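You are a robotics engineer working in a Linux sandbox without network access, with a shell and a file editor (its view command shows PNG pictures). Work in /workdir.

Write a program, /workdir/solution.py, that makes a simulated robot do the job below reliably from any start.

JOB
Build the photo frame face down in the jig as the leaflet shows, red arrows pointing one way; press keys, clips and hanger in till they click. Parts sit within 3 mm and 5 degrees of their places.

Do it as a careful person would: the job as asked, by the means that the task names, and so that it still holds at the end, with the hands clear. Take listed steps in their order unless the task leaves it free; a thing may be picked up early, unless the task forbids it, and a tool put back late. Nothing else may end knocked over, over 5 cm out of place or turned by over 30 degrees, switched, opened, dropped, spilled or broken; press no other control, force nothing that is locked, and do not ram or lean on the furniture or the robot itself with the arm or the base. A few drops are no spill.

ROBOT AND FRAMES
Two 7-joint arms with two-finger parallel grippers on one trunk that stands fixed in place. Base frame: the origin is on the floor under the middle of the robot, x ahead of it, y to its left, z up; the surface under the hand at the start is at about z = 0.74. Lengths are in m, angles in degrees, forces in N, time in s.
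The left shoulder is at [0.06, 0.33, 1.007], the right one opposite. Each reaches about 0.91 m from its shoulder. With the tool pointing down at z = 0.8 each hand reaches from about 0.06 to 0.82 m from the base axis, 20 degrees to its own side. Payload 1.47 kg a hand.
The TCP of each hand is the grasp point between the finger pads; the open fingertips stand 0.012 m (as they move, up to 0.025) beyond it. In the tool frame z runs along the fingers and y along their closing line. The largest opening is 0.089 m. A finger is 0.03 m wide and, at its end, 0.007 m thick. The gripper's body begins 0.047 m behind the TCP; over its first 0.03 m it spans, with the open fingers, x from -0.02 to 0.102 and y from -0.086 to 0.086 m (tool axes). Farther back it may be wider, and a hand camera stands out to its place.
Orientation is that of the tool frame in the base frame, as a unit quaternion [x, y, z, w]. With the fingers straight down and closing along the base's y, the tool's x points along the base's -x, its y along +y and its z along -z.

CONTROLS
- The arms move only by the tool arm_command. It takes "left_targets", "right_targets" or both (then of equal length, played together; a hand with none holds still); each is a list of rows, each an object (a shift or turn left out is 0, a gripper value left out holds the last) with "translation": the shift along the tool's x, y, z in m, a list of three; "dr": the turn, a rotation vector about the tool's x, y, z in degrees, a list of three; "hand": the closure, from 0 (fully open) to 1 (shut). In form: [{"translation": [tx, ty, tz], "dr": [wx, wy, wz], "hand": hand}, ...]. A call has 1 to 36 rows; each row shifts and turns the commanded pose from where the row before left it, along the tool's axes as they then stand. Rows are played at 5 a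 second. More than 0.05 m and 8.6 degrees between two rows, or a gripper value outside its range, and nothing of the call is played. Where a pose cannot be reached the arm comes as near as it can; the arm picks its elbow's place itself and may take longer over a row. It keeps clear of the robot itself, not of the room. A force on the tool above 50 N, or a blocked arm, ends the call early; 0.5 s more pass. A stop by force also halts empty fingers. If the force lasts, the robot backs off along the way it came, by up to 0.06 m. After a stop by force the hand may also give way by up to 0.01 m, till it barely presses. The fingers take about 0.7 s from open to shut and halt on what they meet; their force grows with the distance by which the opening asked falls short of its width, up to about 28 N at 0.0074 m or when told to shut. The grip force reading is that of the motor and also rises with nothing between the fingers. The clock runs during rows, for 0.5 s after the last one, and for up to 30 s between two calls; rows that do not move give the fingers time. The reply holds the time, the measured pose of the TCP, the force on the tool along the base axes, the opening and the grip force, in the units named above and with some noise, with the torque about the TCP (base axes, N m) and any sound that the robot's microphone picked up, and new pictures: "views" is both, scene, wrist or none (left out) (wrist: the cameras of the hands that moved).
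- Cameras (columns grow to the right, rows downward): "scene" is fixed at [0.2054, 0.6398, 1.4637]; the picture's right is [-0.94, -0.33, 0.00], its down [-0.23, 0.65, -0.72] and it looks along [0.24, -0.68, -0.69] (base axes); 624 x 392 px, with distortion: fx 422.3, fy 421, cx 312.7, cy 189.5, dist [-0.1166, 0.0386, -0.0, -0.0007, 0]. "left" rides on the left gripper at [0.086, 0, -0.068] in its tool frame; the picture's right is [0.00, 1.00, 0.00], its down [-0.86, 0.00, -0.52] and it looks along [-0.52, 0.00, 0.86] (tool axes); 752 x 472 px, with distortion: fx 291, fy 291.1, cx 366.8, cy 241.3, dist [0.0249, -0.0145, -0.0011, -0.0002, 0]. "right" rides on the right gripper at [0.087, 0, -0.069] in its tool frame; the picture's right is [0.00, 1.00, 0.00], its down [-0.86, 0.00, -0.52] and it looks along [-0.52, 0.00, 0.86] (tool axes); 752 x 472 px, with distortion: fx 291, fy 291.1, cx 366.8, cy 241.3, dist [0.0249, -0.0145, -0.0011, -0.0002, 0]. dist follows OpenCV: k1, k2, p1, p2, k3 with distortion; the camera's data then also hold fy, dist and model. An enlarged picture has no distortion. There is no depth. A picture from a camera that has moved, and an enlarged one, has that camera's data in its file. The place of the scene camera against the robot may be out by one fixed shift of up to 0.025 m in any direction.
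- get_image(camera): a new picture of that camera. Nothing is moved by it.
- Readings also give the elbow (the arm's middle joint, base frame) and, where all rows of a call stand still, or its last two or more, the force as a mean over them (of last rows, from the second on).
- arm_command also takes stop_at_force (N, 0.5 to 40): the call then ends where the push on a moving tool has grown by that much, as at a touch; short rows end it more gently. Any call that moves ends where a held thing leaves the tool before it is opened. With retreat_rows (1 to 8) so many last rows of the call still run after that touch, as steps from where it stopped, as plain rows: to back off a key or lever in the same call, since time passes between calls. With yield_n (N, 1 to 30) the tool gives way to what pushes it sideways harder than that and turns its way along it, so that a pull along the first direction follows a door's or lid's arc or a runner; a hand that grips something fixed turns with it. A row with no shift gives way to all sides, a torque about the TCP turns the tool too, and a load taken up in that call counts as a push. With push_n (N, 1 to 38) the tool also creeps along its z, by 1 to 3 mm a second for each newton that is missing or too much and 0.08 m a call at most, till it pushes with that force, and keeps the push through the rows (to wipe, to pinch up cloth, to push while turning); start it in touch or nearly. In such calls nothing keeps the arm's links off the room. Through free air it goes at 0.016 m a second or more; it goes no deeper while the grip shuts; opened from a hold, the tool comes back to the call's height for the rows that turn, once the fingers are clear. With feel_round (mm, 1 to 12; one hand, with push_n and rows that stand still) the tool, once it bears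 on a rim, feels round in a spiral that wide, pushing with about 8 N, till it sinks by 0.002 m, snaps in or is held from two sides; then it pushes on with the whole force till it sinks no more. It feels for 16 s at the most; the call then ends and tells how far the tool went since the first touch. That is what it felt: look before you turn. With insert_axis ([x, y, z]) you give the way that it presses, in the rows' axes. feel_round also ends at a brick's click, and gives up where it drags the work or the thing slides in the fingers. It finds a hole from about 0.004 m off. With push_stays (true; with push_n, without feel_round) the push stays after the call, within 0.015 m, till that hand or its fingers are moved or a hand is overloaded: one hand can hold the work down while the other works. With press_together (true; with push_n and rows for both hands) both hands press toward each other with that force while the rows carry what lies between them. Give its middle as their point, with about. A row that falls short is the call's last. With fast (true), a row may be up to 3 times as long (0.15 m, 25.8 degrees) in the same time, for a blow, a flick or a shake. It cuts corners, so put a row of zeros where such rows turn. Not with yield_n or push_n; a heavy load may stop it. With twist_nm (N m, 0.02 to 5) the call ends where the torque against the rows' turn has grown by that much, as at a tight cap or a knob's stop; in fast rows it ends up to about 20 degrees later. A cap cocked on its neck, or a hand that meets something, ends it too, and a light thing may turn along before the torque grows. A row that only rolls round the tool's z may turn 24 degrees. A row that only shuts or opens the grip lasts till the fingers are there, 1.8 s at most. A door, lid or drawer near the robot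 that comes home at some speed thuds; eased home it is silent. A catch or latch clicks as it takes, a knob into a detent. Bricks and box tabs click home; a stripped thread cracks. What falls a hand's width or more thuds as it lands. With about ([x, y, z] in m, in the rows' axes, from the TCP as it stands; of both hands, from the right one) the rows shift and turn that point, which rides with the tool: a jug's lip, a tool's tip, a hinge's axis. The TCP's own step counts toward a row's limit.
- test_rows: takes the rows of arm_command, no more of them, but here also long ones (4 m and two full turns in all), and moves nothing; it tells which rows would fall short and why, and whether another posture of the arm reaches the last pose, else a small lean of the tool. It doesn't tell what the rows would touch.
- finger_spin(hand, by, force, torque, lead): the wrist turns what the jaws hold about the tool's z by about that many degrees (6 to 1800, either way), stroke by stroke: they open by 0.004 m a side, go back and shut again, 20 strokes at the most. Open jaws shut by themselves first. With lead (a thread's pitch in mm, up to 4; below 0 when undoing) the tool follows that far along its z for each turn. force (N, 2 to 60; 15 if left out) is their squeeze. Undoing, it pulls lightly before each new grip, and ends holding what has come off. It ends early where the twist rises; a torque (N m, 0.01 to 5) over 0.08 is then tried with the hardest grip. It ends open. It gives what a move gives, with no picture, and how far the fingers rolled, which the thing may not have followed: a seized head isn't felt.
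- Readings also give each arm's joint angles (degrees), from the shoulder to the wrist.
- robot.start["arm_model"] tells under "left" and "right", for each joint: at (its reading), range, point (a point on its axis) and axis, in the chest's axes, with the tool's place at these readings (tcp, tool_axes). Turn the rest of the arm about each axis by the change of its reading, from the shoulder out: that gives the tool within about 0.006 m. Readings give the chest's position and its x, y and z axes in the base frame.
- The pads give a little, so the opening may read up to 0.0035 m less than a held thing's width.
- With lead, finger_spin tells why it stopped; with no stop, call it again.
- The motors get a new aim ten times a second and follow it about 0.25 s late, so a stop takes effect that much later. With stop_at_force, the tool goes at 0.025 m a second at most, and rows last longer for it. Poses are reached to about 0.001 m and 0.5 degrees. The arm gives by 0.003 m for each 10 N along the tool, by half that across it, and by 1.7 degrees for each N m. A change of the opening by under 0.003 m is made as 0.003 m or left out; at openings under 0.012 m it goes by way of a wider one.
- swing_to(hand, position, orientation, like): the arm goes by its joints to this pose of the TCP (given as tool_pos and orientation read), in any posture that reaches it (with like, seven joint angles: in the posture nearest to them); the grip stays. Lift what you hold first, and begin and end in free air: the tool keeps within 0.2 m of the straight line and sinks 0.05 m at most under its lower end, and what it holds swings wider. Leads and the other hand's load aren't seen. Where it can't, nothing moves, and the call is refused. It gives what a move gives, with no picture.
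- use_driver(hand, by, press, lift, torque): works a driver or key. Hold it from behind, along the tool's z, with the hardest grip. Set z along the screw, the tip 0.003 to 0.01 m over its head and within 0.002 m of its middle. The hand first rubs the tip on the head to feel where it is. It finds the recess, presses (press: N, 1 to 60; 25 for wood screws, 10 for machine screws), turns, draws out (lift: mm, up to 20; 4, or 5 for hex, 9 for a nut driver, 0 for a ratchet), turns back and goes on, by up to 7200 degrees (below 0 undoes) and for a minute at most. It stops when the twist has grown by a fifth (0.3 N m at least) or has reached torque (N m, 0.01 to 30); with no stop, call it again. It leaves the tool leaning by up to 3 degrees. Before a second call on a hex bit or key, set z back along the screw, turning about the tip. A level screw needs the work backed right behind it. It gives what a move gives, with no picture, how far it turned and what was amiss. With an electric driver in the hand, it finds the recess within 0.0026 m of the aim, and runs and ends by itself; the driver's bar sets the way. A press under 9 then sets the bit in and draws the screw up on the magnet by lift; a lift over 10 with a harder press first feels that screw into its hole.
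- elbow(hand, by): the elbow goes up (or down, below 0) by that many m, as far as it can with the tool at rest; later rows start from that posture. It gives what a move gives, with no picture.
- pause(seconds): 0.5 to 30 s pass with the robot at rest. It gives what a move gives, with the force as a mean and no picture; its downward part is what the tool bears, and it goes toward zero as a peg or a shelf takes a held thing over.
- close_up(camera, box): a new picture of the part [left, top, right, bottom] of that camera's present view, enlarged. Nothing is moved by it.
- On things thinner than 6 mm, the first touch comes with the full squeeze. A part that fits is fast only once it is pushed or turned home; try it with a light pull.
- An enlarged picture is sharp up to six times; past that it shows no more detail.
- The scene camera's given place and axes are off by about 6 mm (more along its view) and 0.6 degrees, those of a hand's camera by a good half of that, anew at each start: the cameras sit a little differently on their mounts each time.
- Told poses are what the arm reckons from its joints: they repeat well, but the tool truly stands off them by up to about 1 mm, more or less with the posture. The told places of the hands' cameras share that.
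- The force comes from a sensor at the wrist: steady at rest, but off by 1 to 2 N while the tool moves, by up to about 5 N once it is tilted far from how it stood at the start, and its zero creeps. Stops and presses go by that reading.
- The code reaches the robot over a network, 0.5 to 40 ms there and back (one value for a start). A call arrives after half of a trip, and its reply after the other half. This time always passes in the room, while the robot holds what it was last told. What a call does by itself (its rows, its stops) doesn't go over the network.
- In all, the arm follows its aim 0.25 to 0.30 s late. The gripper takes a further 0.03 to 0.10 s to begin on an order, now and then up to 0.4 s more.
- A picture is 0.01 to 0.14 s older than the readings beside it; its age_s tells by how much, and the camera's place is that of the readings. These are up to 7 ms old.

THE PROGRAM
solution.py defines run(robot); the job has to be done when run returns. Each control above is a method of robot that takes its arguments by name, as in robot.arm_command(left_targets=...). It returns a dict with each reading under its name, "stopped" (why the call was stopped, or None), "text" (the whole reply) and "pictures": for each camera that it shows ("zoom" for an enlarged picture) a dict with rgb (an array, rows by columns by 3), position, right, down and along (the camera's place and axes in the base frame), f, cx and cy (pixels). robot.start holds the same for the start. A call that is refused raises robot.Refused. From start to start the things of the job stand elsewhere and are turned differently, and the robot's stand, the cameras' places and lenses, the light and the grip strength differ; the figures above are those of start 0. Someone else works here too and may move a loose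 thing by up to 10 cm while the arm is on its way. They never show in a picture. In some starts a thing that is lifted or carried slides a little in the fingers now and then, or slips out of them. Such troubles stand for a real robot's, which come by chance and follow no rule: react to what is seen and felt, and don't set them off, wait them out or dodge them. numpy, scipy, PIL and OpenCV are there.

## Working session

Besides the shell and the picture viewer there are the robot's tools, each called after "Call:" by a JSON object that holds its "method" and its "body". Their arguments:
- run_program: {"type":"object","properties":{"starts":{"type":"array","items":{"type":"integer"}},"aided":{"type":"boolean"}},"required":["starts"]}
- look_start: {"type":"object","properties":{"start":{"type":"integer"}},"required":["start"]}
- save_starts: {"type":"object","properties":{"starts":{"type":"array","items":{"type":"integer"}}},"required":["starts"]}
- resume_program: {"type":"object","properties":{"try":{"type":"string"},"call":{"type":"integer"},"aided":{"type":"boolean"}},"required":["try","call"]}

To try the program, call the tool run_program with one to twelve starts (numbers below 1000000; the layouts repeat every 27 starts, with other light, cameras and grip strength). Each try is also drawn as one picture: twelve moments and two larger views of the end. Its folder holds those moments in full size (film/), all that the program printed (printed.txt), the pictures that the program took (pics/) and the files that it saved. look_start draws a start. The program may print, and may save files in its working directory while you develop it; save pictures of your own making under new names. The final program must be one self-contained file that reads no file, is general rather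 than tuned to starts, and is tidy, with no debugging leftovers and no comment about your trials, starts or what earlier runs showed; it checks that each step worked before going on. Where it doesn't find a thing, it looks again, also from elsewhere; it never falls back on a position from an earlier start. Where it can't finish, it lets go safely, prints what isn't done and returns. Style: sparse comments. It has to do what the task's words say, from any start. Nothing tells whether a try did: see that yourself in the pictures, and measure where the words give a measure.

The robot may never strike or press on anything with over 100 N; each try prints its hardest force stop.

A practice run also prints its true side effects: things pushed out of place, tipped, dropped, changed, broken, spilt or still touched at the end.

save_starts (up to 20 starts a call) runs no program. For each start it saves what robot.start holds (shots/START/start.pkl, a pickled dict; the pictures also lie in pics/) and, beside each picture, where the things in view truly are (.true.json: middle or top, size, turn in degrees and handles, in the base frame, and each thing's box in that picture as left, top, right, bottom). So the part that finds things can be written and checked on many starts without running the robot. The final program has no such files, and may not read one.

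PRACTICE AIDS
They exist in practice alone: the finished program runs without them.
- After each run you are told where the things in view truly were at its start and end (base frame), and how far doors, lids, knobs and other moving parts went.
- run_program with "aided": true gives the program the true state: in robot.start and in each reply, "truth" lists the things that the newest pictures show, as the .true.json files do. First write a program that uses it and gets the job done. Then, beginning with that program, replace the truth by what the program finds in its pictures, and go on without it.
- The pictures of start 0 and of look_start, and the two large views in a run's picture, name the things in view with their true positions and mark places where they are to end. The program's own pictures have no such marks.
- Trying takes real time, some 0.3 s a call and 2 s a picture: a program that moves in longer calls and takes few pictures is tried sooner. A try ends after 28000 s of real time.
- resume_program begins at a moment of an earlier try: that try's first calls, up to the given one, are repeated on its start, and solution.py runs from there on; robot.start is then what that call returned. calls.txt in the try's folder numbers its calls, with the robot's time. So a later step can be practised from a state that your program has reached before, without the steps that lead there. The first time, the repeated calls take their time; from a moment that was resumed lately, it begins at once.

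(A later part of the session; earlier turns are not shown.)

```bash
cd /workdir && cat src/d_parts.py src/e_grasp.py src/f_find.py
```

```text
# ---------------------------------------------------------------- the kit (sizes in mm)

def at(x=0, y=0, z=0, yaw=0):
    return pose(turn(EZ, yaw), np.array([x, y, z]) * MM)


def arc(radius, centre=(0, 0), span=(0, 330), count=12):
    a = np.radians(np.linspace(*span, count))
    return np.column_stack([np.cos(a), np.sin(a)]) * radius + centre


def level(outline, z):
    return ring(np.column_stack([outline, np.full(len(outline), z)]) * MM)


def oblong(x, y):
    return np.array([[x[0], y[0]], [x[1], y[0]], [x[1], y[1]], [x[0], y[1]]], float)


def rounded(x, y, z, radius):
    spans = np.array([x, y, z], float)
    return np.vstack([block(*(spans + np.outer(1 - keep, [radius, -radius]))) for keep in np.eye(3)])


def pin(radius, length, x=0):
    return np.vstack([prism(arc(radius, (x, 0)), 1 - length, 0), prism(arc(radius / 2, (x, 0)), -length, -1)])


def quarters(P):
    return [P * [i, j, 1] for i in (1, -1) for j in (1, -1)]


def surface(P, step):
    points = []
    for a, b, c in P[ConvexHull(P).simplices]:
        n = int(np.ceil(max(norm(b - a), norm(c - a), norm(c - b)) / step))
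        u, v = np.array([(i, j) for i in range(n + 1) for j in range(n + 1 - i)]).T[:, :, None] / n
        points.append(a + u * (b - a) + v * (c - a))
    points = np.vstack(points)
    return np.vstack([P, points[np.unique(np.round(points / step), axis=0, return_index=True)[1]]])


class Grip:
    """A way to close on the points P along an axis; patch is what the pads can bear on."""

    def __init__(self, axis, P, worth=0.0):
        self.axis, self.width, self.worth = axis, np.ptp(P @ axis), worth
        self.patch = P - np.outer(P @ axis - (P @ axis).min() - self.width / 2, axis)
        self.centre = self.patch.mean(0)


def faces(axis, x, y, z, worth=0.0):
    """The grip on those two faces of a block that lie across the axis."""
    grip = Grip(axis, block(x, y, z), worth)
    grip.patch = skin(grip.patch.round(7), max(0.001, np.ptp(grip.patch) / 60))
    return grip


class Kind:
    """A kind of part; twins are the turns that leave it looking the same."""

    def __init__(self, name, pieces, grips=(), twins=(), shade=None, edges=None, boxes=None):
        self.name, self.grips, self.shade = name, grips, shade
        self.solid = Solid(pieces, shade)
        self.model = self.solid if edges is None else Wire(np.vstack(edges), shade)
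        self.rim = None if edges is None else edges[0][:, 0, :2] / MM
        self.boxes = boxes or pieces
        self.twins = [np.eye(4)] + [pose(turn(axis, 180)) for axis in twins]
        self.middle = (self.solid.points.min(0) + self.solid.points.max(0)) / 2
        self.size = np.ptp(self.solid.points, axis=0)
        self.skin = np.vstack([surface(P, 0.003 if edges else 0.001) for P in self.solid.pieces])


def rail_kind(name, half):
    def strip(y, z):
        return prism([(s * (half - 18 + v), v) for v in y for s in (1, -1)], *z)
    along, across = np.array([[1, 1], [-1, 1]]) / np.sqrt(2)
    notch = np.array([-3.33 * along, -5.3 * along + 8.2 * across, 5.3 * along + 8.2 * across, 3.33 * along])
    end = np.vstack([(half - 30, -12), notch + (half - 15, 3), (half, 18)])
    pieces = [strip((-6, 18), (0, 20)), strip((-12, -6), (4, 20)), strip((-18, -12), (7, 12))]
    return Kind(name, pieces, [faces(EY, (31 - half, half - 31), (-12, 18), (12.5, 20))],
                edges=[level(np.vstack([end, end[::-1] * [-1, 1]]), 20), level(arc(1.9, (0, -3)), 20)],
                boxes=pieces[1:] + [strip((y, y + 8), (0, 20)) for y in (-6, 2, 10)])


def sheet_kind(name, thickness, arrow=None, holes=(), shade=None):
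    edges = [oblong((-76, 76), (-51, 51))] + [arc(1.85, hole) for hole in holes]
    if arrow is not None:
        edges.append([(arrow + 8, 0), (arrow - 8, 8), (arrow - 8, -8)])
    kind = Kind(name, [block((-76, 76), (-51, 51), (0, thickness))], twins=[EZ] if arrow is None else [],
                shade=shade, edges=[level(e, thickness) for e in edges])
    kind.arrow = arrow
    return kind


LONG_RAIL, SHORT_RAIL = rail_kind("long rail", 107), rail_kind("short rail", 82)
GLASS, PHOTO = sheet_kind("glass", 2, shade="clear"), sheet_kind("photo", 2, 55)
BACK = sheet_kind("back", 3.5, 23, [(50.5, 18), (50.5, -18)])
KEY = Kind("key", [prism([(0, 2.85), (0, -2.85), (x, 4.83), (x, -4.83)], -5.85, 5.85) for x in (7.9, -7.9)],
           [faces(EX, (-7.9, 7.9), (-4.83, 4.83), (-5.85, 5.85), 0.1),
            faces(EY, (-7.9, 7.9), (-4.83, 4.83), (-5.85, 5.85))], [EX, EY, EZ], "dark")
KEY.grips[1].patch = KEY.grips[1].patch[np.abs(KEY.grips[1].patch[:, 0]) > 0.0075]
CLIP = Kind("clip", [prism(np.vstack([arc(np.array([5.35, 4.6]), (0, -1.4), (180, 360), 9),
                                      arc(np.array([4.15, 3.6]), (0, 16.6), (0, 180), 9)]), 0, 2),
                     rounded((-2.47, 2.47), (-4.9, 8.95), (1.5, 9.9), 0.5), pin(1.7, 7)],
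            [faces(EX, (-2.47, 2.47), (-4.5, 8.5), (2.5, 9.5), 0.1), faces(EY, (-2, 2), (-4.9, 8.95), (2.5, 9.5)),
             faces(EY, (-0.3, 0.3), (-1.7, 1.7), (-6, -0.5), 0.1), faces(EX, (-1.7, 1.7), (-0.3, 0.3), (-6, -0.5)),
             faces(EY, (-1.5, 1.5), (-6, 20.2), (0, 2)), faces(EX, (-5.3, 5.3), (-2, 2), (0, 2), -0.3)], shade="dark")
HANGER = Kind("hanger", [block((-23, 23), (-4.5, 4.5), (0, 0.8)), rounded((-12, 12), (-4, 4), (0.3, 6.9), 0.6),
                         pin(1.6, 3, 18), pin(1.6, 3, -18)],
              [faces(EY, (-11.5, 11.5), (-4, 4), (1.2, 6.4), 0.2), faces(EX, (-12, 12), (-3.5, 3.5), (1.2, 6.4)),
               faces(EX, (-23, 23), (-4.5, 4.5), (0, 0.8)), faces(EY, (-23, 23), (-4.5, 4.5), (0, 0.8))], [EZ], "brass")
RAILS, SHEETS, SMALL = (LONG_RAIL, SHORT_RAIL), (GLASS, PHOTO, BACK), (KEY, CLIP, HANGER)

# Places in the jig's frame (on the mat under its middle, x along its arrow), in the leaflet's order.
RAIL_PLACES = [(LONG_RAIL, at(0, -64, 10, 180)), (LONG_RAIL, at(0, 64, 10, 0)),
               (SHORT_RAIL, at(89, 0, 10, -90)), (SHORT_RAIL, at(-89, 0, 10, 90))]
KEY_PLACES = [(KEY, at(92 * i, 67 * j, 24, -45 * i * j)) for i in (1, -1) for j in (-1, 1)]
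SHEET_PLACES = [(GLASS, at(z=22)), (PHOTO, at(z=24)), (BACK, at(z=26))]
CLIP_PLACES = [(CLIP, T @ at(0, -3, 20, 180)) for _, T in RAIL_PLACES]
HANGER_PLACES = [(HANGER, at(50.5, 0, 29.5, 90))]
FRAME_EDGES = Wire(np.vstack([apply(T, kind.model.segments) for kind, T in RAIL_PLACES]))
BACK_MARKS = Wire(apply(SHEET_PLACES[2][1], BACK.model.segments[4:]))

JIG_BLOCKS = quarters(block((107.35, 117.4), (50.3, 92.4), (10, 22))) + quarters(block((75.3, 107.4), (82.35, 92.4), (10, 22)))
JIG_EDGES = Wire(np.vstack(quarters(np.array([
    [[110.4, 50.3, 22], [110.4, 82, 22]], [[117.4, 50.3, 22], [117.4, 92.4, 22]], [[107.35, 50.3, 19], [107.35, 82, 19]],
    [[110.4, 50.3, 22], [117.4, 50.3, 22]], [[75.3, 85.4, 22], [107, 85.4, 22]], [[75.3, 92.4, 22], [117.4, 92.4, 22]],
    [[75.3, 82.35, 19], [107, 82.35, 19]], [[75.3, 85.4, 22], [75.3, 92.4, 22]]]) * MM)))
MAT = (-180, 150), (-430, 430)
JIG_PLATE = (-132, 132), (-97, 97)
HOLDERS = [((-164, -116), (-319, -135.5)), ((-152, -128), (-410, -350))]
RESTS = {GLASS: at(85, -215, 25, 90), PHOTO: at(-45, -215, 25, 90), BACK: at(25, -370, 25, 0)}
GROUND = [block((-700, 900), (-1500, 1500), (-200, -8.5)), block(*MAT, (-50, 0))]
BARS = [apply(T, block((25 * s, 34.5 * s), (-21.5, 21.5), (-27, 0))) for T in RESTS.values() for s in (1, -1)]
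FIXTURES = ([block(*JIG_PLATE, (-20, 10))] + JIG_BLOCKS + [block(*holder, (-20, 10)) for holder in HOLDERS]
            + quarters(block((132, 143), (70, 108), (-20, 10))) + quarters(block((105, 143), (97, 108), (-20, 10))) + BARS)
STORES = {kind: np.array([x, y, 5]) * MM for kind, (x, y) in {
    LONG_RAIL: (0, 270), SHORT_RAIL: (0, 270), KEY: (-100, 250), GLASS: (85, -215), PHOTO: (-45, -215),
    BACK: (25, -370), CLIP: (-110, -230), HANGER: (-110, -350)}.items()}
# ---------------------------------------------------------------- ways to hold a part

SPARE = 0.0055


class Grasp:
    """The tool's pose G in the part's frame, with the width between the pads."""

    def __init__(self, G, width, worth, arm=None):
        self.G, self.width, self.worth, self.arm = G, width, worth, arm
        self.opening = width + SPARE


def pad_places(kind, grip, R):
    """Places of the TCP, with the tool's axes R, at which the pads bear on the grip; and their worth."""
    patch, body = (grip.patch - grip.centre) @ R, (kind.skin - grip.centre) @ R
    proud = body[np.abs(body[:, 1]) > grip.width / 2 + 0.00035]
    reach = np.abs(patch[:, 0]).max() + HALF_FINGER
    step, in_sight, standoff = (0.001, -0.006, 0.001) if kind in SMALL else (0.005, 0, 0.0022)
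    places, worths = [np.zeros((0, 3))], [np.zeros(0)]
    for x in np.arange(-(reach // step), reach // step + 1) * step:
        inside = HALF_FINGER - np.abs(patch[:, 0] - x)
        if inside.max() < 0.002:
            continue
        under = patch[inside > 0, 2]
        stop = proud[np.abs(proud[:, 0] - x) < HALF_FINGER + 0.0018, 2].min(initial=1) - standoff
        tips = np.arange(min(stop, under.max() + 0.004), under.min() + 0.002, -0.0006)
        depth = np.minimum(inside, tips[:, None] - patch[:, 2])
        held = ramp(depth, 0, 0.002) + 1e-9
        weight = held / held.sum(1, keepdims=True)
        spread = np.sqrt(np.abs(weight @ norm(patch) ** 2 - norm(weight @ patch) ** 2))
        worths.append(grip.worth + 1.5 * ramp(depth.max(1), 0.001, 0.005) + 0.4 * held.mean(1)
                      + 0.5 * ramp(spread, 0, 0.006) - 8 * abs(x - in_sight))
        places.append(grip.centre + (x * EX + np.outer(tips - fingertip(grip.width), EZ)) @ R.T)
    order = np.argsort(-np.concatenate(worths), kind="stable")
    return np.vstack(places)[order], np.concatenate(worths)[order]


def best_grasp(kind, grip, R, scenes, margin):
    """The best grasp with the tool's axes R that keeps clear in all scenes: (part's pose, obstacles)."""
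    places, worths = pad_places(kind, grip, R)
    wide, thick = 0.015 + margin, (grip.width + SPARE) / 2 + 0.006 + margin
    soles = np.array([[x, side * y, fingertip(grip.width)] for x in np.linspace(-wide, wide, 7)
                      for y in np.linspace(grip.width / 2, thick, 3) for side in (1, -1)]) @ R.T
    refused = np.full((1, 3), np.inf)
    for i in range(0, np.sum(worths > 0.7), 100):
        points = (places[i:i + 100, None] + soles).reshape(-1, 3)
        free = np.all([boxes.distance(apply(T, points), 0.002) > 0.0009 for T, boxes in scenes], 0)
        for k in i + np.flatnonzero(free.reshape(-1, len(soles)).all(1)):
            if norm(refused - places[k]).min() > 0.002 and worths[k] > 0.7:
                grasp = Grasp(pose(R, places[k]), grip.width, worths[k])
                if all(hand_room(boxes, T @ grasp.G, gap) > 0.0005 for T, boxes in scenes for gap in (grasp.opening, grip.width)):
                    return grasp
                refused = np.vstack([refused, places[k]])
                if len(refused) > 30:
                    return None
    return None


def grasps(arms, kind, grips, down, scenes, margin):
    """Grasps from about the direction down (part's frame) that an arm can take in all scenes, best first."""
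    found, ideal = [], 0
    for lean in sorted(range(-40, 41, 10), key=abs):
        if found and max(g.worth for g in found) > ideal - 0.012 * abs(lean) - 0.25:
            break
        for grip, flip in itertools.product(grips, (1, -1)):
            if abs(grip.axis @ down) > 0.72:
                continue
            R = axes(flip * grip.axis, down - grip.axis * (grip.axis @ down)) @ turn(EY, lean)
            slope = min(-(T[:3, :3] @ R)[2, 2] for T, _ in scenes)
            grasp = best_grasp(kind, grip, R, scenes, margin) if slope > 0.64 else None
            for arm in arms if grasp else ():
                postures = [arm.posture_for([T @ grasp.G, backed(T @ grasp.G, 0.06), raised(T @ grasp.G, 0.06)]) for T, _ in scenes]
                if all(q is not None and arm.links_clear(q) for q in postures):
                    cost = 0.012 * abs(lean) + 1 - slope + 0.5 * sum(map(arm.strain, postures)) + arm.reluctance(scenes[0][0] @ grasp.G)
                    found.append(Grasp(grasp.G, grip.width, grasp.worth - cost, arm))
                    ideal = max(ideal, grasp.worth)
    return sorted(found, key=lambda g: -g.worth)


def rough_grips(kind, T):
    """Level grips on the whole part, whatever faces they meet."""
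    points = np.vstack([kind.solid.points, kind.skin[::len(kind.skin) // 150]])
    grips = [Grip(turn(EZ, yaw)[:, 0] @ T[:3, :3], points) for yaw in range(0, 180, 15)]
    for grip, before, after in zip(grips, np.roll(grips, 1), np.roll(grips, -1)):
        grip.worth = -15 * grip.width - 60 * abs(before.width - after.width)
    return [grip for grip in grips if grip.width < 0.05]
# ---------------------------------------------------------------- finding things in pictures

def warmth(rgb):
    r, _, b = np.moveaxis(rgb + 4, -1, 0)
    return ramp((r - b) / (r + b), 0.02, 0.1)


def paleness(rgb):
    return ramp(rgb.min(-1), 130, 170)


def dullness(rgb):
    """Low on the dark, colourless plastic of keys and clips."""
    return np.log(np.ptp(rgb, axis=-1) + 0.3 * rgb.max(-1) + 4)


def yellowness(rgb):
    r, g, b = np.moveaxis(rgb, -1, 0)
    return (np.minimum(r, g) - b - 0.6 * np.abs(r - 1.15 * g)) / (g + 25)


def edge_field(image, scale):
    """Strength (0 to 1) times the doubled-angle direction of the picture's edges."""
    image = np.atleast_3d(image)
    gx, gy = [np.atleast_3d(cv2.Sobel(image, cv2.CV_32F, i, 1 - i)) / 4 for i in (1, 0)]
    field = np.dstack([np.sum(gx * gx - gy * gy, 2), np.sum(2 * gx * gy, 2)])
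    return field / (norm(field) + scale ** 2)[..., None]


def colour_edges(rgb):
    return edge_field(rgb, 0.05 * norm(rgb) + 5)


def shrunk(image, times, blur=0.7):
    return cv2.GaussianBlur(cv2.resize(image, None, fx=1 / times, fy=1 / times, interpolation=cv2.INTER_AREA), (0, 0), blur)


def flat_search(view, z, outline, yaws, colour, count, cell):
    """Likeliest poses at the height z of a flat shape with the given outline (mm)."""
    corners = np.array(list(itertools.product(*[(0, n) for n in view.rgb.shape[1::-1]])))
    middle = view.on_level(np.array(view.rgb.shape[1::-1]) / 2, z)[:2]
    seen = np.clip(view.on_level(corners, z)[:, :2], middle - 0.42, middle + 0.42)
    radius = int(norm(outline).max() * MM / cell) + 4
    low = seen.min(0) - radius * cell
    size = 2 * (np.ptp(seen, axis=0) / cell + 2 * radius).astype(int)
    X, Y = np.meshgrid(*[low[i] + (np.arange(size[i]) - 0.5) * cell / 2 for i in (0, 1)])
    uv = view.project(np.dstack([X, Y, np.full_like(X, z)]))
    rgb = sample(view.smooth, uv)
    region = 0.1 * (colour(rgb) - 0.7) if colour else np.zeros(X.shape)
    scene = shrunk((np.dstack([colour_edges(rgb), region]) * view.shows(uv)[..., None]).astype(np.float32), 2)
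    best, best_yaw = -np.inf, 0
    for yaw in yaws:
        shape = np.zeros((4 * radius + 2,) * 2, np.float32)
        corners = outline @ turn(EZ, yaw)[:2, :2].T * 2 * MM / cell + 2 * radius + 0.5
        cv2.fillPoly(shape, [np.round(corners * 8).astype(np.int32)], 1, shift=3)
        shape = cv2.GaussianBlur(shape, (0, 0), 0.7)
        pattern = shrunk(np.dstack([edge_field(shape, 0.3), shape]), 2)
        score = cv2.matchTemplate(scene, pattern, cv2.TM_CCORR) / np.sum(pattern[..., :2] ** 2)
        best, best_yaw = np.maximum(best, score), np.where(score > best, yaw, best_yaw)
    found = []
    for _ in range(count):
        row, column = np.unravel_index(best.argmax(), best.shape)
        place = low + (np.array([column, row]) + radius) * cell
        found.append(pose(turn(EZ, best_yaw[row, column]), [*place, z]))
        covered = outline @ found[-1][:2, :2].T * MM / cell + [column, row]
        cv2.fillPoly(best, [np.round(covered).astype(np.int32)], -1)
    return found


def shows_arrow(view, P, radius):
    """Is there a red mark within radius of the point P?"""
    steps = np.linspace(-1, 1, 21) * (radius + 0.012)
    offsets = np.stack(np.meshgrid(steps, steps, 0), -1).reshape(-1, 3)
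    r, g, _ = (sample(view.smooth, view.project(P + offsets)) + 8).T
    return (r / g)[norm(offsets) < radius].max() > max(1.6, 1.25 * np.median(r / g))


def share_in_view(model, view, T):
    return len(visible_outline(model, view, T)[0]) / max(len(model.outline(view, T)[0]), 1)


def fit_flat(kind, views, T):
    """Pose and support of a rail or sheet whose top the first view shows about at T; it may lie tilted."""
    top = apply(T, EZ * kind.size[2])
    ray = (top - views[0].eye) / (top - views[0].eye)[2]
    reaches = [max(2, r * views[0].pixels_per_mm(top)) for r in (5, 4, 3, 2, 1.2, 0.6, 0.6)]
    best = (T, 0)
    for roll, dz in itertools.product((0, 22, -22), (0, -0.009, 0.009)) if len(views) > 1 else [(0, 0)]:
        start = shifted(turned(T, turn(T[:3, 0], roll), top), ray * dz)
        best = max(best, fit(kind.model, views, start, (5, 5, 6, 10, 4, 3), reaches, frame=T, slack=0.4), key=lambda f: f[1])
        if best[1] > 0.93:
            break
    return best


def flat_poses(views, kinds, mat):
    """Rails or sheets that the views may show, as (score, kind, pose), the likeliest first."""
    found = []
    for kind in kinds:
        colour = {GLASS: None, PHOTO: paleness}.get(kind, warmth)
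        for z in (-0.002,) if kind in RAILS else (0.025, 0):
            for T in flat_search(views[0], mat + z + kind.size[2], kind.rim, range(0, 360 if kind in RAILS else 180, 3),
                                 colour, 5 if kind in RAILS else 3, 0.003):
                T, score = fit_flat(kind, views, raised(T, -kind.size[2]))
                found.append((score * min(1, 0.12 + share_in_view(kind.model, views[0], T)), kind, T))
    return sorted(found, key=lambda f: -f[0])


def leaflet_foot(view, J):
    """Where, in the jig's frame, the leaflet's pale lower edge stands on the table."""
    x, y, yaw = [a.ravel() for a in np.meshgrid(np.arange(160, 320, 2.5), np.arange(-150, 151, 10), np.arange(-20, 21))]
    s, a = np.linspace(-210, 210, 29), np.radians(yaw)
    line = np.stack([x[:, None] - np.outer(np.sin(a), s), y[:, None] + np.outer(np.cos(a), s), np.full((len(x), len(s)), -7)], -1)
    table, paper = [np.log(sample(view.smooth[..., 0], view.project(apply(J, (line + EX * d) * MM))) + 10) for d in (-3, 3)]
    score = np.clip(paper - table, -0.5, 0.5).mean(1)
    best = score > score.max() - 0.003
    return at(x[best].mean(), y[best].mean(), -7, yaw[best].mean()) if score.max() > 0.25 else None


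def spots(view, z, shade):
    """Small patches that stand out as a dark or a brass part would: (score, pixel) of each."""
    scale = 1 / view.pixels_per_mm(view.on_level(np.array(view.rgb.shape[1::-1]) / 2, z))
    rgb = cv2.resize(view.smooth, None, fx=scale, fy=scale, interpolation=cv2.INTER_AREA)
    sign, length = (-dullness(rgb), 41) if shade == "dark" else (2 * np.maximum(yellowness(rgb), 0.1), 65)
    sign = cv2.morphologyEx(cv2.medianBlur(sign, 3), cv2.MORPH_OPEN, disc(2 if shade == "dark" else 1))
    ground = cv2.morphologyEx(sign, cv2.MORPH_OPEN, disc(11))
    for a in np.radians(np.arange(0, 180, 15)):
        line, end = np.zeros((length, length), np.uint8), np.round(np.array([np.cos(a), np.sin(a)]) * (length // 2))
        cv2.line(line, *[tuple((length // 2 + s * end).astype(int).tolist()) for s in (1, -1)], 1)
        ground = np.maximum(ground, cv2.morphologyEx(sign, cv2.MORPH_OPEN, line | line[::-1, ::-1]))
    score = cv2.GaussianBlur(np.minimum(sign - ground, 0.6), (0, 0), 3.5 if shade == "dark" else 5)
    found = []
    for row, column in np.argwhere((score == cv2.dilate(score, disc(9))) & (score > 0.07)):
        uv = (np.array([column, row]) + 0.5) / scale - 0.5
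        patch = rgb[max(row - 3, 0):row + 4, max(column - 3, 0):column + 4]
        if shade == "dark":
            likeness = np.mean(ramp(-np.ptp(patch, axis=2) / (patch.max(2) + 40), -0.24, -0.12) * ramp(-patch.max(2), -190, -140))
        else:
            likeness = ramp(np.percentile(yellowness(patch), 70), 0.2, 0.45)
        if view.shows(uv):
            found.append((float(score[row, column] * likeness), uv))
    return found


def attitudes(kind, resting):
    """Rotations to try: those in which the part rests on a level top, or all of them."""
    if resting:
        downs = {KEY: [-EZ, EX, EY], CLIP: [-EZ, EZ, (0.96, 0.08, 0.28), (-0.96, 0.08, 0.28)], HANGER: [-EZ, EZ, EY]}[kind]
    else:
        k = np.arange(90) + 0.5
        downs = np.array([turn(EZ, 137.5 * i) @ [np.sqrt(1 - z * z), 0, z] for i, z in zip(k, 1 - k / 45)])
        downs = downs[{KEY: (downs[:, 0] > -0.1) & (downs[:, 1] > -0.1), CLIP: np.abs(downs[:, 1]) < 0.9,
                       HANGER: (downs[:, 1] > -0.1) & (np.abs(downs[:, 0]) < 0.6)}[kind]]
    return [turn(EZ, yaw) @ axes(np.cross(down, (0.6, 0.7, 0.2)), -unit(down)).T
            for down in downs for yaw in range(0, 360, 8 if kind is HANGER else 15)]


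class Sighting:
    """Several close views of one place, in which a small part's pose is searched."""
    HALF, PER_MM, FINE = 24, 1.5, 5

    def __init__(self, views, P, shade):
        self.views, self.P = views, P
        self.radius = int((17 if shade == "dark" else 26) * self.PER_MM)
        steps = np.arange(-10, 10.1, 0.8) * MM
        self.offsets = np.stack(np.meshgrid(steps, steps, steps), -1).reshape(-1, 3)
        self.scenes, self.cells, self.scales = [], [], []
        n = 2 * (self.radius + self.HALF) + 1
        line = (np.arange(n * self.FINE) + 0.5) / self.FINE - n / 2
        for view in views:
            scale, centre = self.PER_MM / view.pixels_per_mm(P), view.project(P)
            uv = centre + np.dstack(np.meshgrid(line, line)) / scale
            rgb = sample(view.smooth, uv)
            if shade == "dark":
                region = ramp(-np.ptp(rgb, axis=2) / (rgb.max(2) + 30), -0.19, -0.1) * ramp(-rgb.max(2), -190, -140)
            else:
                region = np.maximum(ramp(yellowness(rgb), 0.15, 0.35), 0.7 * ramp(rgb[..., :2].min(2), 235, 250))
            scene = np.dstack([3 * colour_edges(rgb), 0.25 * (region - 0.6)]) * view.shows(uv)[..., None]
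            cell = np.clip(np.round((view.project(P + self.offsets) - centre) * scale), -self.HALF, self.HALF) + self.HALF
            self.scenes.append(shrunk(scene.astype(np.float32), self.FINE))
            self.cells.append((cell @ [1, 2 * self.HALF + 1]).astype(int))
            self.scales.append(scale)

    def match(self, kind, R):
        T, total = pose(R, self.P - R @ kind.middle), 0
        for view, scene, cells, scale in zip(self.views, self.scenes, self.cells, self.scales):
            shape, centre = np.zeros((4 * self.radius + 2,) * 2, np.float32), view.project(self.P)
            for P in kind.solid.placed(T):
                uv = (view.project(P) - centre) * 2 * scale + 2 * self.radius + 0.5
                cv2.fillConvexPoly(shape, cv2.convexHull(np.round(uv * 8).astype(np.int32)), 1, shift=3)
            shape = shrunk(shape, 2, 0.3)
            total = total + cv2.matchTemplate(scene, np.dstack([edge_field(shape, 0.5), shape]), cv2.TM_CCORR).ravel()[cells]
        return total.max(), shifted(T, self.offsets[total.argmax()])

    def best(self, kind, resting):
        matches = sorted((self.match(kind, R) for R in attitudes(kind, resting)), key=lambda m: -m[0])
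        tried, best = [], (None, 0)
        for _, T in matches:
            if any(angle(T @ twin, other) < 20 for twin in kind.twins for other in tried):
                continue
            tried.append(T)
            per_mm = self.views[0].pixels_per_mm(self.P)
            reaches = [max(2, r * per_mm) for r in (1.8, 1.3, 0.9, 0.6, 0.35, 0.2)]
            best = max(best, fit(kind.model, self.views, T, (3, 3, 3, 15, 15, 15), reaches, within=0.15 * per_mm), key=lambda f: f[1])
            if best[1] > 0.92 or len(tried) == (5 if resting else 10):
                break
        return best
```

```bash
cd /workdir && cat src/g_bench.py src/h_hands.py
```

```text
# ---------------------------------------------------------------- the bench, and looking at it

TABLE_TOP = 0.74


class Part:
    def __init__(self, kind, T):
        self.kind, self.T = kind, T
        self.tries = 0

    @property
    def centre(self):
        return apply(self.T, self.kind.middle)


class Bench:
    """room holds what is known to stand on the bench; air holds the wider bounds that free moves keep out of."""

    def __init__(self, robot):
        self.room, self.air = Boxes(), Boxes()
        self.arms = left, right = [Arm(robot, name, self.room, self.air) for name in ("left", "right")]
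        left.other, right.other = right, left
        self.air.put("bench", pose(None, EZ * TABLE_TOP), [block((150, 1500), (-1500, 1500), (-200, 60))])
        self.J, self.jig_by, self.located, self.active = None, {}, False, left
        self.loose, self.home, self.dismissed = [], {}, []

    def park(self, arm):
        T = pose(downward(-arm.side * 60), [0.3, arm.side * 0.5, TABLE_TOP + 0.28])
        if norm(arm.T[:3, 3] - T[:3, 3]) > 0.02:
            arm.travel(T)

    def use(self, arm):
        """Clear the bench for this arm, and take the jig's place as this arm sees it."""
        self.park(arm.other)
        self.active, self.J = arm, self.jig_by.get(arm, self.J)
        if self.J is not None:
            self.room.put("ground", self.J, GROUND).put("fixtures", self.J, FIXTURES)
            for name, (kind, place) in self.home.items():
                self.room.put(name, self.J @ place, kind.boxes)

    def arms_for(self, P):
        return sorted(self.arms, key=lambda arm: norm(P - arm.shoulder) - 0.06 * (arm is self.active))

    def remember(self, kind, T):
        part = Part(kind, T)
        self.loose.append(part)
        self.room.put(part, T, kind.boxes)
        return part

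    def forget(self, part):
        self.loose.remove(part)
        self.room.drop(part)

    def known(self, kind):
        return [part for part in self.loose if part.kind is kind]

    # ---- the jig

    def spot_jig(self):
        for arm, x, y in ((self.arms[0], 0.5, -0.02), (self.arms[1], 0.45, -0.2), (self.arms[0], 0.45, 0.2)):
            self.use(arm)
            arm.travel(arm.eye_pose(np.array([x, y, TABLE_TOP]), -EZ, 0.46, -arm.side * 10, 31), gap=OPEN)
            arm.rest()
            view = arm.look()
            for T in flat_search(view, TABLE_TOP + 0.019, oblong(*JIG_PLATE), range(-90, 90, 3), warmth, 3, 0.004):
                for J in (T, T @ at(yaw=180)):
                    if shows_arrow(view, apply(J, EX * 0.119), 0.015):
                        return raised(J, -0.01)
        raise Failed("the jig is not to be seen")

    def fence(self, foot):
        """Set the bounds for free moves; without the leaflet's foot, all the room behind the board is barred."""
        half = 300 if foot is None else 225
        stand = self.J @ (at(175, 0, -7) if foot is None else foot) @ pose(turn(EY, 25))
        for boxes in (self.room, self.air):
            boxes.put("leaflet", stand, [block((-3, 150), (-half, half), (0, 315))])
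        self.air.put("bench", self.J, [block((-260, 900), (-1500, 1500), (-200, 30)), block(*JIG_PLATE, (0, 40)),
                                       block((430, 900), (-1500, 1500), (0, 1500)), block((190, 900), (540, 1500), (0, 300))])

    def calibrate(self, arm):
        for side in (60, 120, 0, 150):
            arm.travel(pose(downward(-arm.side * side), apply(self.J, [-0.03, 0, 0.075])), gap=OPEN)
            arm.rest(1)
            if arm.calibrate():
                return
        raise Failed(f"the {arm.name} camera does not see its fingers")

    def locate(self):
        """Find the jig and the leaflet with each hand's camera."""
        self.J = self.spot_jig()
        self.jig_by.clear()
        self.fence(None)
        for arm in self.arms[::-1]:
            self.use(arm)
            if arm.true_mount is arm.mount:
                self.calibrate(arm)
            views = []
            for x, tilt, azimuth in ((0.05, 12, 180), (-0.01, 35, 180 - arm.side * 50)):
                arm.travel(arm.eye_pose(apply(self.J, EX * x), sight_from(azimuth, tilt), 0.3, azimuth + 180, 10), gap=OPEN)
                arm.rest()
                views.append(arm.look())
                views[-1].blockers.drop("fixtures")
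            T = flat_search(views[0], self.J[2, 3] + 0.01, oblong(*JIG_PLATE), heading(self.J[:, 0]) + np.arange(-4, 5), warmth, 1, 0.002)[0]
            self.J, score = fit(JIG_EDGES, views, raised(T, -0.01), (3, 3, 3, 0.05, 0.05, 1), (3, 3, 2, 2, 2), within=1)
            if score < 0.6:
                raise Failed("the jig's corners are not to be seen")
            self.jig_by[arm] = self.J
            self.fence(leaflet_foot(views[0], self.J))
        self.located = True

    # ---- views

    def close_views(self, P, span, distance, count, arm=None, facing=EZ):
        """Up to count views of the point P from well apart, all by one arm."""
        around = P + np.vstack([arc(span / 6, count=6, span=(0, 300)) @ np.eye(2, 3), [0, 0, 0]])
        for looker in [arm] if arm else self.arms_for(P):
            if arm is None:
                self.use(looker)
            toward = heading(looker.shoulder - P)
            sights = [-EZ] + [sight_from(toward + a, tilt) for tilt in (35, 15, 50) for a in (45, -45, 0, 90, -90, 135, -135, 180)]
            blockers = looker.blockers()
            sights.sort(key=lambda sight: blockers.hide(P - sight * distance, around).sum() // 2 + 2 * (sight @ facing > -0.4))
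            views, used = [], []
            for sight in sights:
                if len(views) < count and all(sight @ other < 0.89 for other in used) and looker.vantage(P, sight, distance):
                    used.append(sight)
                    views.append(looker.zoom(P, span))
            if len(views) > 1:
                return views
        return []

    def sweep(self, near, tilt):
        """Views that together show the whole bench, beginning round the point near."""
        x, y = np.meshgrid(np.arange(-215, 230, 20), np.arange(-500, 501, 20))
        cells = apply(self.J, np.column_stack([x.ravel(), y.ravel(), np.full(x.size, 4)]) * MM)
        cells = cells[self.room.only("leaflet").distance(cells) > 0.01]
        P = near
        while len(cells):
            first = cells[norm(cells - near).argmin()]
            P = cells[norm(cells - first) < 0.2].mean(0) if P is None else P
            seen = norm(cells - first) < 0.03
            for arm in self.arms_for(P):
                self.use(arm)
                toward = heading(arm.shoulder - P) + 2 * tilt
                if any(arm.vantage(P, sight_from(toward, t), 0.34) for t in (abs(tilt), 15, 30)):
                    view = arm.zoom(P, 0.27)
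                    margins = 14 * arc(1, count=4, span=(0, 270))
                    seen |= view.shows(view.project(cells)[:, None] + margins).all(1)
                    yield view
                    break
            cells, P = cells[~seen], None

    # ---- finding parts

    def small_leads(self, view):
        """Places in the view where a small part not yet known may lie: (score, point, shade)."""
        taken = cv2.dilate(view.mask(self.room.only(*[p for p in self.loose if p.kind is not GLASS], "leaflet").corners()
                                     + self.room.only(*[n for n, (k, _) in self.home.items() if k in SMALL]).corners()), disc(5))
        bars, leads = view.mask([apply(self.J, P) for P in BARS]), []
        for shade in ("dark", "brass"):
            for score, uv in spots(view, self.J[2, 3], shade):
                ray = np.array([view.on_level(uv, self.J[2, 3] + z * MM) for z in range(40, -7, -1)])
                P = ray[np.argmax(np.r_[self.room.without(*self.loose).distance(ray[:-1] - EZ * 0.005) < 0, True])]
                x, y, _ = apply(inv(self.J), P) / MM
                in_slot = min(norm(apply(self.J @ T, EZ * 0.008) - P) for _, T in KEY_PLACES) < 0.011
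                if -228 < x < 300 and abs(y) < 560 and not sample(taken, uv):
                    doubtful = in_slot or x < -221 or y > 475 or sample(bars, uv)
                    leads.append((score * (0.3 if doubtful else 1) * (1.4 if shade == "brass" else 1), P, shade))
        return leads

    def inspect_small(self, P, shade):
        """Look closely at a place; remembers and gives the part that lies there, if any."""
        views = self.close_views(P, 0.048 if shade == "dark" else 0.075, 0.18, 3)
        if not views:
            return None
        sighting, best = Sighting(views, P, shade), (None, 0, None)
        for resting in (True, False):
            for kind in SMALL:
                if kind.shade == shade:
                    best = max(best, (*sighting.best(kind, resting), kind), key=lambda f: f[1])
            if not 0.35 < best[1] < 0.8:
                break
        T, score, kind = best
        if score < 0.68 or np.mean(self.room.distance(apply(T, kind.skin)) < -0.0025) > 0.15 or any(
                norm(apply(T, kind.middle) - part.centre) < 0.005 for part in self.loose):
            self.dismissed.append(P)
            return None
        return self.remember(kind, T)

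    def follow_up(self, leads, least, enough=lambda: False):
        """Inspect the leads that score at least so much, the best first; gives the others."""
        def weight(lead):
            return lead[0] * 0.5 ** sum(norm(lead[1] - P) < 0.012 for P in self.dismissed)
        rest, visited = [], []
        for lead in sorted(leads, key=weight, reverse=True):
            _, P, shade = lead
            if self.room.only(*self.loose).distance(P[None])[0] > 0.005 and all(norm(P - Q) > 0.01 for Q in visited):
                if weight(lead) < least or enough():
                    rest.append(lead)
                else:
                    visited.append(P)
                    self.inspect_small(P, shade)
        return rest

    def inspect_flat(self, P, kinds, guess=None):
        """Look closely for rails or a sheet round P, and at the small parts that lie by them."""
        views = self.close_views(P, 0.24 if kinds is RAILS else 0.2, 0.3, 2)
        if not views:
            return
        found = [] if guess is None else [(score, kinds[0], T) for T, score in [fit_flat(kinds[0], views, guess)]]
        if not found or found[0][0] < 0.75:
            found = flat_poses(views, kinds, self.J[2, 3])
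        for score, kind, T in found:
            others = self.room.only(*self.loose, *[name for name, (k, _) in self.home.items() if k in kinds])
            if score < (0.88 if kind in RAILS else 0.75) or others.distance(apply(T, kind.middle)[None])[0] < 0.002:
                continue
            if kind in (PHOTO, BACK):
                mark = np.array([kind.arrow * MM, 0, kind.size[2]])
                T = next((S for S in (T, T @ at(yaw=180)) if any(shows_arrow(view, apply(S, mark), 0.006) for view in views)), None)
            if T is not None:
                self.remember(kind, T)
        return views[0]

    def gather(self, kind, count, near):
        """Look, round the point near first, till count loose parts of the kind are known or all is seen."""
        def enough():
            return len(self.known(kind)) >= count
        for tilt in (0, 25, -25):
            if enough() or (tilt and self.known(kind)):
                return
            weak, visited = [], []
            for view in self.sweep(near, tilt):
                if kind in SMALL:
                    weak += self.follow_up(self.small_leads(view), 0.28)
                else:
                    kinds = RAILS if kind in RAILS else (kind,)
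                    for score, k, T in flat_poses([view], kinds, self.J[2, 3]):
                        P = apply(T, k.middle)
                        new = self.room.without("ground", "fixtures").distance(P[None])[0] > 0.004 and all(norm(P - Q) > 0.04 for Q in visited)
                        if score > 0.6 and new and not enough():
                            visited.append(P)
                            self.inspect_flat(P, kinds)
                if enough():
                    return
            self.follow_up([lead for lead in weak if lead[2] == kind.shade], 0.08, enough)
# ---------------------------------------------------------------- taking, passing and putting down

def lowest(T, points):
    return apply(T, points)[:, 2].min()


def reaches(view, P, *millimetres):
    return [max(2, r * view.pixels_per_mm(P)) for r in millimetres]


def refit(model, views, T, sigma, P, frame=None, widest=2.5):
    """Fit a model that is known to lie within a few mm of T, at the scale of the views at the point P."""
    steps = reaches(views[-1], P, *widest * np.array([1, 0.7, 0.45, 0.25, 0.15, 0.08]))
    return fit(model, views, T, sigma, steps, frame, slack=0.15, within=max(1.3, 0.15 * views[-1].pixels_per_mm(P)))


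class Hands(Bench):
    def two_views(self, arm, hover, then, gap, P, span):
        """Arrive at hover by way of a second viewpoint; gives a view of the point P from each."""
        aside = shifted(hover, EZ * 0.01 - 0.05 * unit(hover[:3, 0] * [1, 1, 0]))
        views = []
        for T, onward in ((aside, [hover] + then), (hover, then)):
            try:
                arm.travel(T, onward, gap)
            except NoWay:
                if T is hover:
                    raise
                continue
            arm.rest()
            views.append(arm.zoom(P, span))
        return views

    def shut_on(self, arm, kind, width):
        arm.set_gap(0, 4)
        least, most = (0.0012, 0.05) if width is None else (width - 0.0022, width + 0.0025)
        if not least < arm.gap < most:
            raise Failed(f"the fingers did not close on the {kind.name}")

    def let_go(self, arm):
        arm.held = None
        arm.set_gap(min(arm.gap + 0.006, OPEN))
        arm.withdraw(-arm.T[:3, 2] * 0.016)

    def rise(self, arm):
        arm.follow([arm.aloft(arm.aim, EZ, arm.gap, 0.005)], step=0.012)

    def close_in(self, arm, T):
        """Move the open fingers along their length to T, stopping at a touch."""
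        near = backed(T, 0.024)
        arm.tried.append(T)
        arm.follow([near], step=0.015)
        arm.settle(near)
        if arm.touch(T[:3, 2] * 0.024, 3.5, 0.002):
            if (T[:3, 3] - arm.T[:3, 3]) @ T[:3, 2] > 0.0018:
                raise Failed("the fingers met something on their way")
            T = shifted(T, T[:3, 2] * ((arm.T[:3, 3] - T[:3, 3]) @ T[:3, 2] - 0.0006))
        arm.settle(T, tries=2)

    def pick(self, part, grasp, rough=False):
        arm, kind = grasp.arm, part.kind
        self.use(arm)
        self.forget(part)
        self.last_seen = part.centre
        T = part.T @ grasp.G
        hover = arm.aloft(T, -T[:3, 2], grasp.opening, 0.055)
        views = self.two_views(arm, hover, [T], grasp.opening, part.centre, 0.02 + kind.size.max())
        seen, score = refit(kind.model, views, part.T, (2, 2, 1.2, 2.5, 2.5, 3), part.centre)
        if score < 0.55:
            raise Failed(f"the {kind.name} is not where it was")
        self.close_in(arm, seen @ grasp.G)
        self.shut_on(arm, kind, None if rough else grasp.width)
        self.take_hold(arm, kind, seen, grasp)
        self.rise(arm)
        arm.check_hold()

    def take_hold(self, arm, kind, seen, grasp):
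        """The pads centre the part between them; along them it stays as it was seen."""
        miss = apply(inv(arm.T), (seen @ grasp.G)[:3, 3]) * [1, 0, 1]
        arm.held, arm.in_hand = kind, shifted(inv(grasp.G), miss)

    def look_in_hand(self, arm):
        """See whether the part has slid in the fingers."""
        arm.check_hold()
        kind = arm.held
        centre = apply(arm.in_hand, kind.middle)
        view = arm.zoom(apply(arm.T, centre), 0.012 + kind.size.max() * (1 if kind in SMALL else 2))
        view.blockers = view.blockers.only("own")
        expected, P = view.tool @ arm.in_hand, apply(view.tool, centre)
        T, score = refit(kind.model, [view], expected, (0.4, 0.1, 0.4, 0.4, 1, 0.4), P, view.tool, 1.2)
        if score < 0.75:
            for dx, dz, pitch in itertools.product((0, -4, 4), (0, 3), (0, -10, 10)):
                start = turned(shifted(expected, view.tool[:3, :3] @ [dx * MM, 0, dz * MM]), turn(view.tool[:3, 1], pitch), P)
                slid, rival = refit(kind.model, [view], start, (2, 0.1, 2, 0.4, 6, 0.4), P, view.tool)
                if rival > score + 0.12:
                    T, score = slid, rival - 0.1
        if score > 0.4:
            arm.in_hand = inv(view.tool) @ T

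    def set_down(self, arm):
        """Lay what the hand holds on a free patch of the mat, within easy reach of both arms."""
        self.use(arm)
        kind, G = arm.held, inv(arm.in_hand)
        attitude = np.eye(3) if G[2, 2] < -0.7 else downward(0) @ arm.in_hand[:3, :3]
        things = self.room.without("ground")
        spots = [apply(self.J, [x * MM, y * MM, 0]) for x in range(-135, 106, 30) for y in range(-385, 386, 35)]
        facing = heading(arm.T[:, 0]) - heading(attitude @ G[:3, 0])
        for P in sorted(spots, key=lambda P: max(norm(P - a.shoulder) for a in self.arms) + 2 * max(0.38 - P[0], 0)):
            for yaw in sorted(range(0, 360, 45), key=lambda a: abs(wrap(a - facing))):
                S = pose(turn(EZ, yaw) @ attitude, P)
                T = raised(S @ G, P[2] - lowest(S @ G, arm.outline(arm.gap)))
                points = apply(T @ arm.in_hand, kind.skin[::7])
                if things.distance(points).min() < (0.035 if kind in SMALL else 0.018) or hand_room(things, T, arm.gap + 0.008) < 0.003:
                    continue
                try:
                    arm.travel(arm.aloft(T, EZ, arm.gap), [T])
                except NoWay:
                    continue
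                arm.follow([raised(T, 0.025)])
                arm.touch(-EZ * 0.028, 2.5, 0.0015)
                self.last_seen = points.mean(0)
                self.let_go(arm)
                return self.rise(arm)
        raise NoWay(f"no free place for the {kind.name}")

    def meeting(self, give, take):
        """The part's pose in the air over the jig at which one hand can give it and the other take it."""
        a, b = give.G[:3, 2], take.G[:3, 2]
        across = unit(a - b) * -give.arm.side
        down = a + b if norm(a + b) > 0.1 else take.G[:3, 0]
        upright = axes(across, across * (across @ down) - down).T
        fingers = apply(take.G, EZ * fingertip(take.width))
        rolls = (0, -20, 20, -40) if norm(a + b) > 0.6 else range(-150, 181, 30)
        best = (np.inf, None)
        for roll, yaw, tip in sorted(itertools.product(rolls, (0, 25, -25), (0, 20, -20)), key=lambda r: abs(r[0]) / 3 + abs(r[1]) + abs(r[2])):
            R = turn(EZ, yaw) @ turn(EX, tip) @ turn(EY, roll) @ upright
            S = pose(R, self.J[:3, 3] + EX * np.clip(0.48 - self.J[0, 3], -0.04, 0.04) - R @ fingers)
            bottom = min(min(lowest(S @ g.G, hand_skin(g.opening)), backed(S @ g.G, 0.25)[2, 3] - 0.09) for g in (give, take))
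            S = raised(S, self.J[2, 3] + 0.07 - bottom)
            postures = [g.arm.posture_for([S @ g.G, backed(S @ g.G, 0.06)]) for g in (give, take)]
            if any(q is None or not g.arm.links_clear(q) for g, q in zip((give, take), postures)):
                continue
            apart = cdist(give.arm.balls(postures[0]), take.arm.balls(postures[1])) - Arm.RADII - Arm.RADII[:, None]
            cost = give.arm.strain(postures[0]) + take.arm.strain(postures[1]) + 3 * (S[2, 3] - self.J[2, 3] - 0.08)
            if apart.min() > 0.03 and cost < best[0]:
                best = (cost, S)
            if best[0] < 0.3:
                break
        return best[1]

    def hand_over(self, give, take, S):
        giver, taker, kind = give.arm, take.arm, give.arm.held
        giver.travel(S @ give.G, [backed(S @ give.G, 0.06)])
        giver.rest()
        self.look_in_hand(giver)
        S = self.jig_by[taker] @ inv(self.jig_by[giver]) @ giver.T @ giver.in_hand
        P = apply(S, kind.middle)
        views = self.two_views(taker, backed(S @ take.G, 0.05), [S @ take.G], take.opening, P, 0.025 + kind.size.max())
        seen, score = refit(kind.model, views, S, (2, 2, 2, 1.5, 1.5, 1.5), P, widest=3)
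        if score < 0.4:
            raise Failed(f"the {kind.name} is not seen in the {giver.name} hand")
        try:
            self.close_in(taker, seen @ take.G)
            self.shut_on(taker, kind, take.width)
        except Failed:
            self.let_go(taker)
            taker.follow([backed(taker.aim, 0.04)])
            raise
        self.take_hold(taker, kind, seen, take)
        self.let_go(giver)
        giver.follow([backed(giver.aim, 0.045)])
        self.use(taker)
        taker.check_hold()

    # ---- choosing how to take a part

    def direct_grasp(self, part, place, margin):
        """A grasp in which the part can be both lifted and put in its place."""
        kind, others = part.kind, self.room.without(part)
        goal = raised(self.J @ place, 0.007 * (kind is KEY))
        options = [(g, T) for T in [part.T @ twin for twin in kind.twins] if T[2, 2] > 0.45
                   for g in grasps(self.arms, kind, kind.grips[:2], -EZ, [(T, others), (goal, others)], margin)[:1]]
        if options:
            grasp, part.T = max(options, key=lambda option: option[0].worth)
            return grasp

    def handover_grasps(self, part, place, margin):
        """Grasps for one hand to lift the part and the other to take it over, and where they meet."""
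        kind, others = part.kind, self.room.without(part)
        goal = raised(self.J @ place, 0.0054 * (kind is KEY))
        pairs = []
        for giver in self.arms_for(part.centre):
            for take in grasps([giver.other], kind, kind.grips[:1], -EZ, [(goal, others)], margin)[:3]:
                for T in [part.T @ twin for twin in kind.twins]:
                    crowded = others.without()
                    for gap in (take.width, take.opening):
                        crowded.put(gap, T @ take.G, [P + 0.002 * np.sign(P - P.mean(0)) for P in hand_blocks(gap)])
                    pairs += [(give, take, T) for give in grasps([giver], kind, kind.grips, -T[2, :3], [(T, crowded)], margin)[:3]]
            for give, take, T in sorted(pairs, key=lambda pair: -pair[0].worth - pair[1].worth)[:8]:
                S = self.meeting(give, take)
                if S is not None:
                    part.T = T
                    return give, take, S
            pairs = []

    def take(self, part, place):
        """Get the part into a hand that can put it in its place; gives that arm, or None if it was only moved."""
        kind, scenes = part.kind, [(part.T, self.room.without(part))]
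        for margin in (0.003, 0.0015):
            grasp = self.direct_grasp(part, place, margin)
            if grasp:
                self.pick(part, grasp)
                return grasp.arm
        for margin in (0.0015,) if kind in SMALL and part.T[2, 2] < 0.9 else ():
            plan = self.handover_grasps(part, place, margin)
            if plan:
                self.pick(part, plan[0])
                self.hand_over(*plan)
                return plan[1].arm
        for grips in (kind.grips, rough_grips(kind, part.T)):
            for grasp in grasps(self.arms, kind, grips, -part.T[2, :3], scenes, 0.0015)[:1]:
                self.pick(part, grasp, rough=True)
                return self.set_down(grasp.arm)
        raise Failed(f"no way to take the {kind.name}")
```

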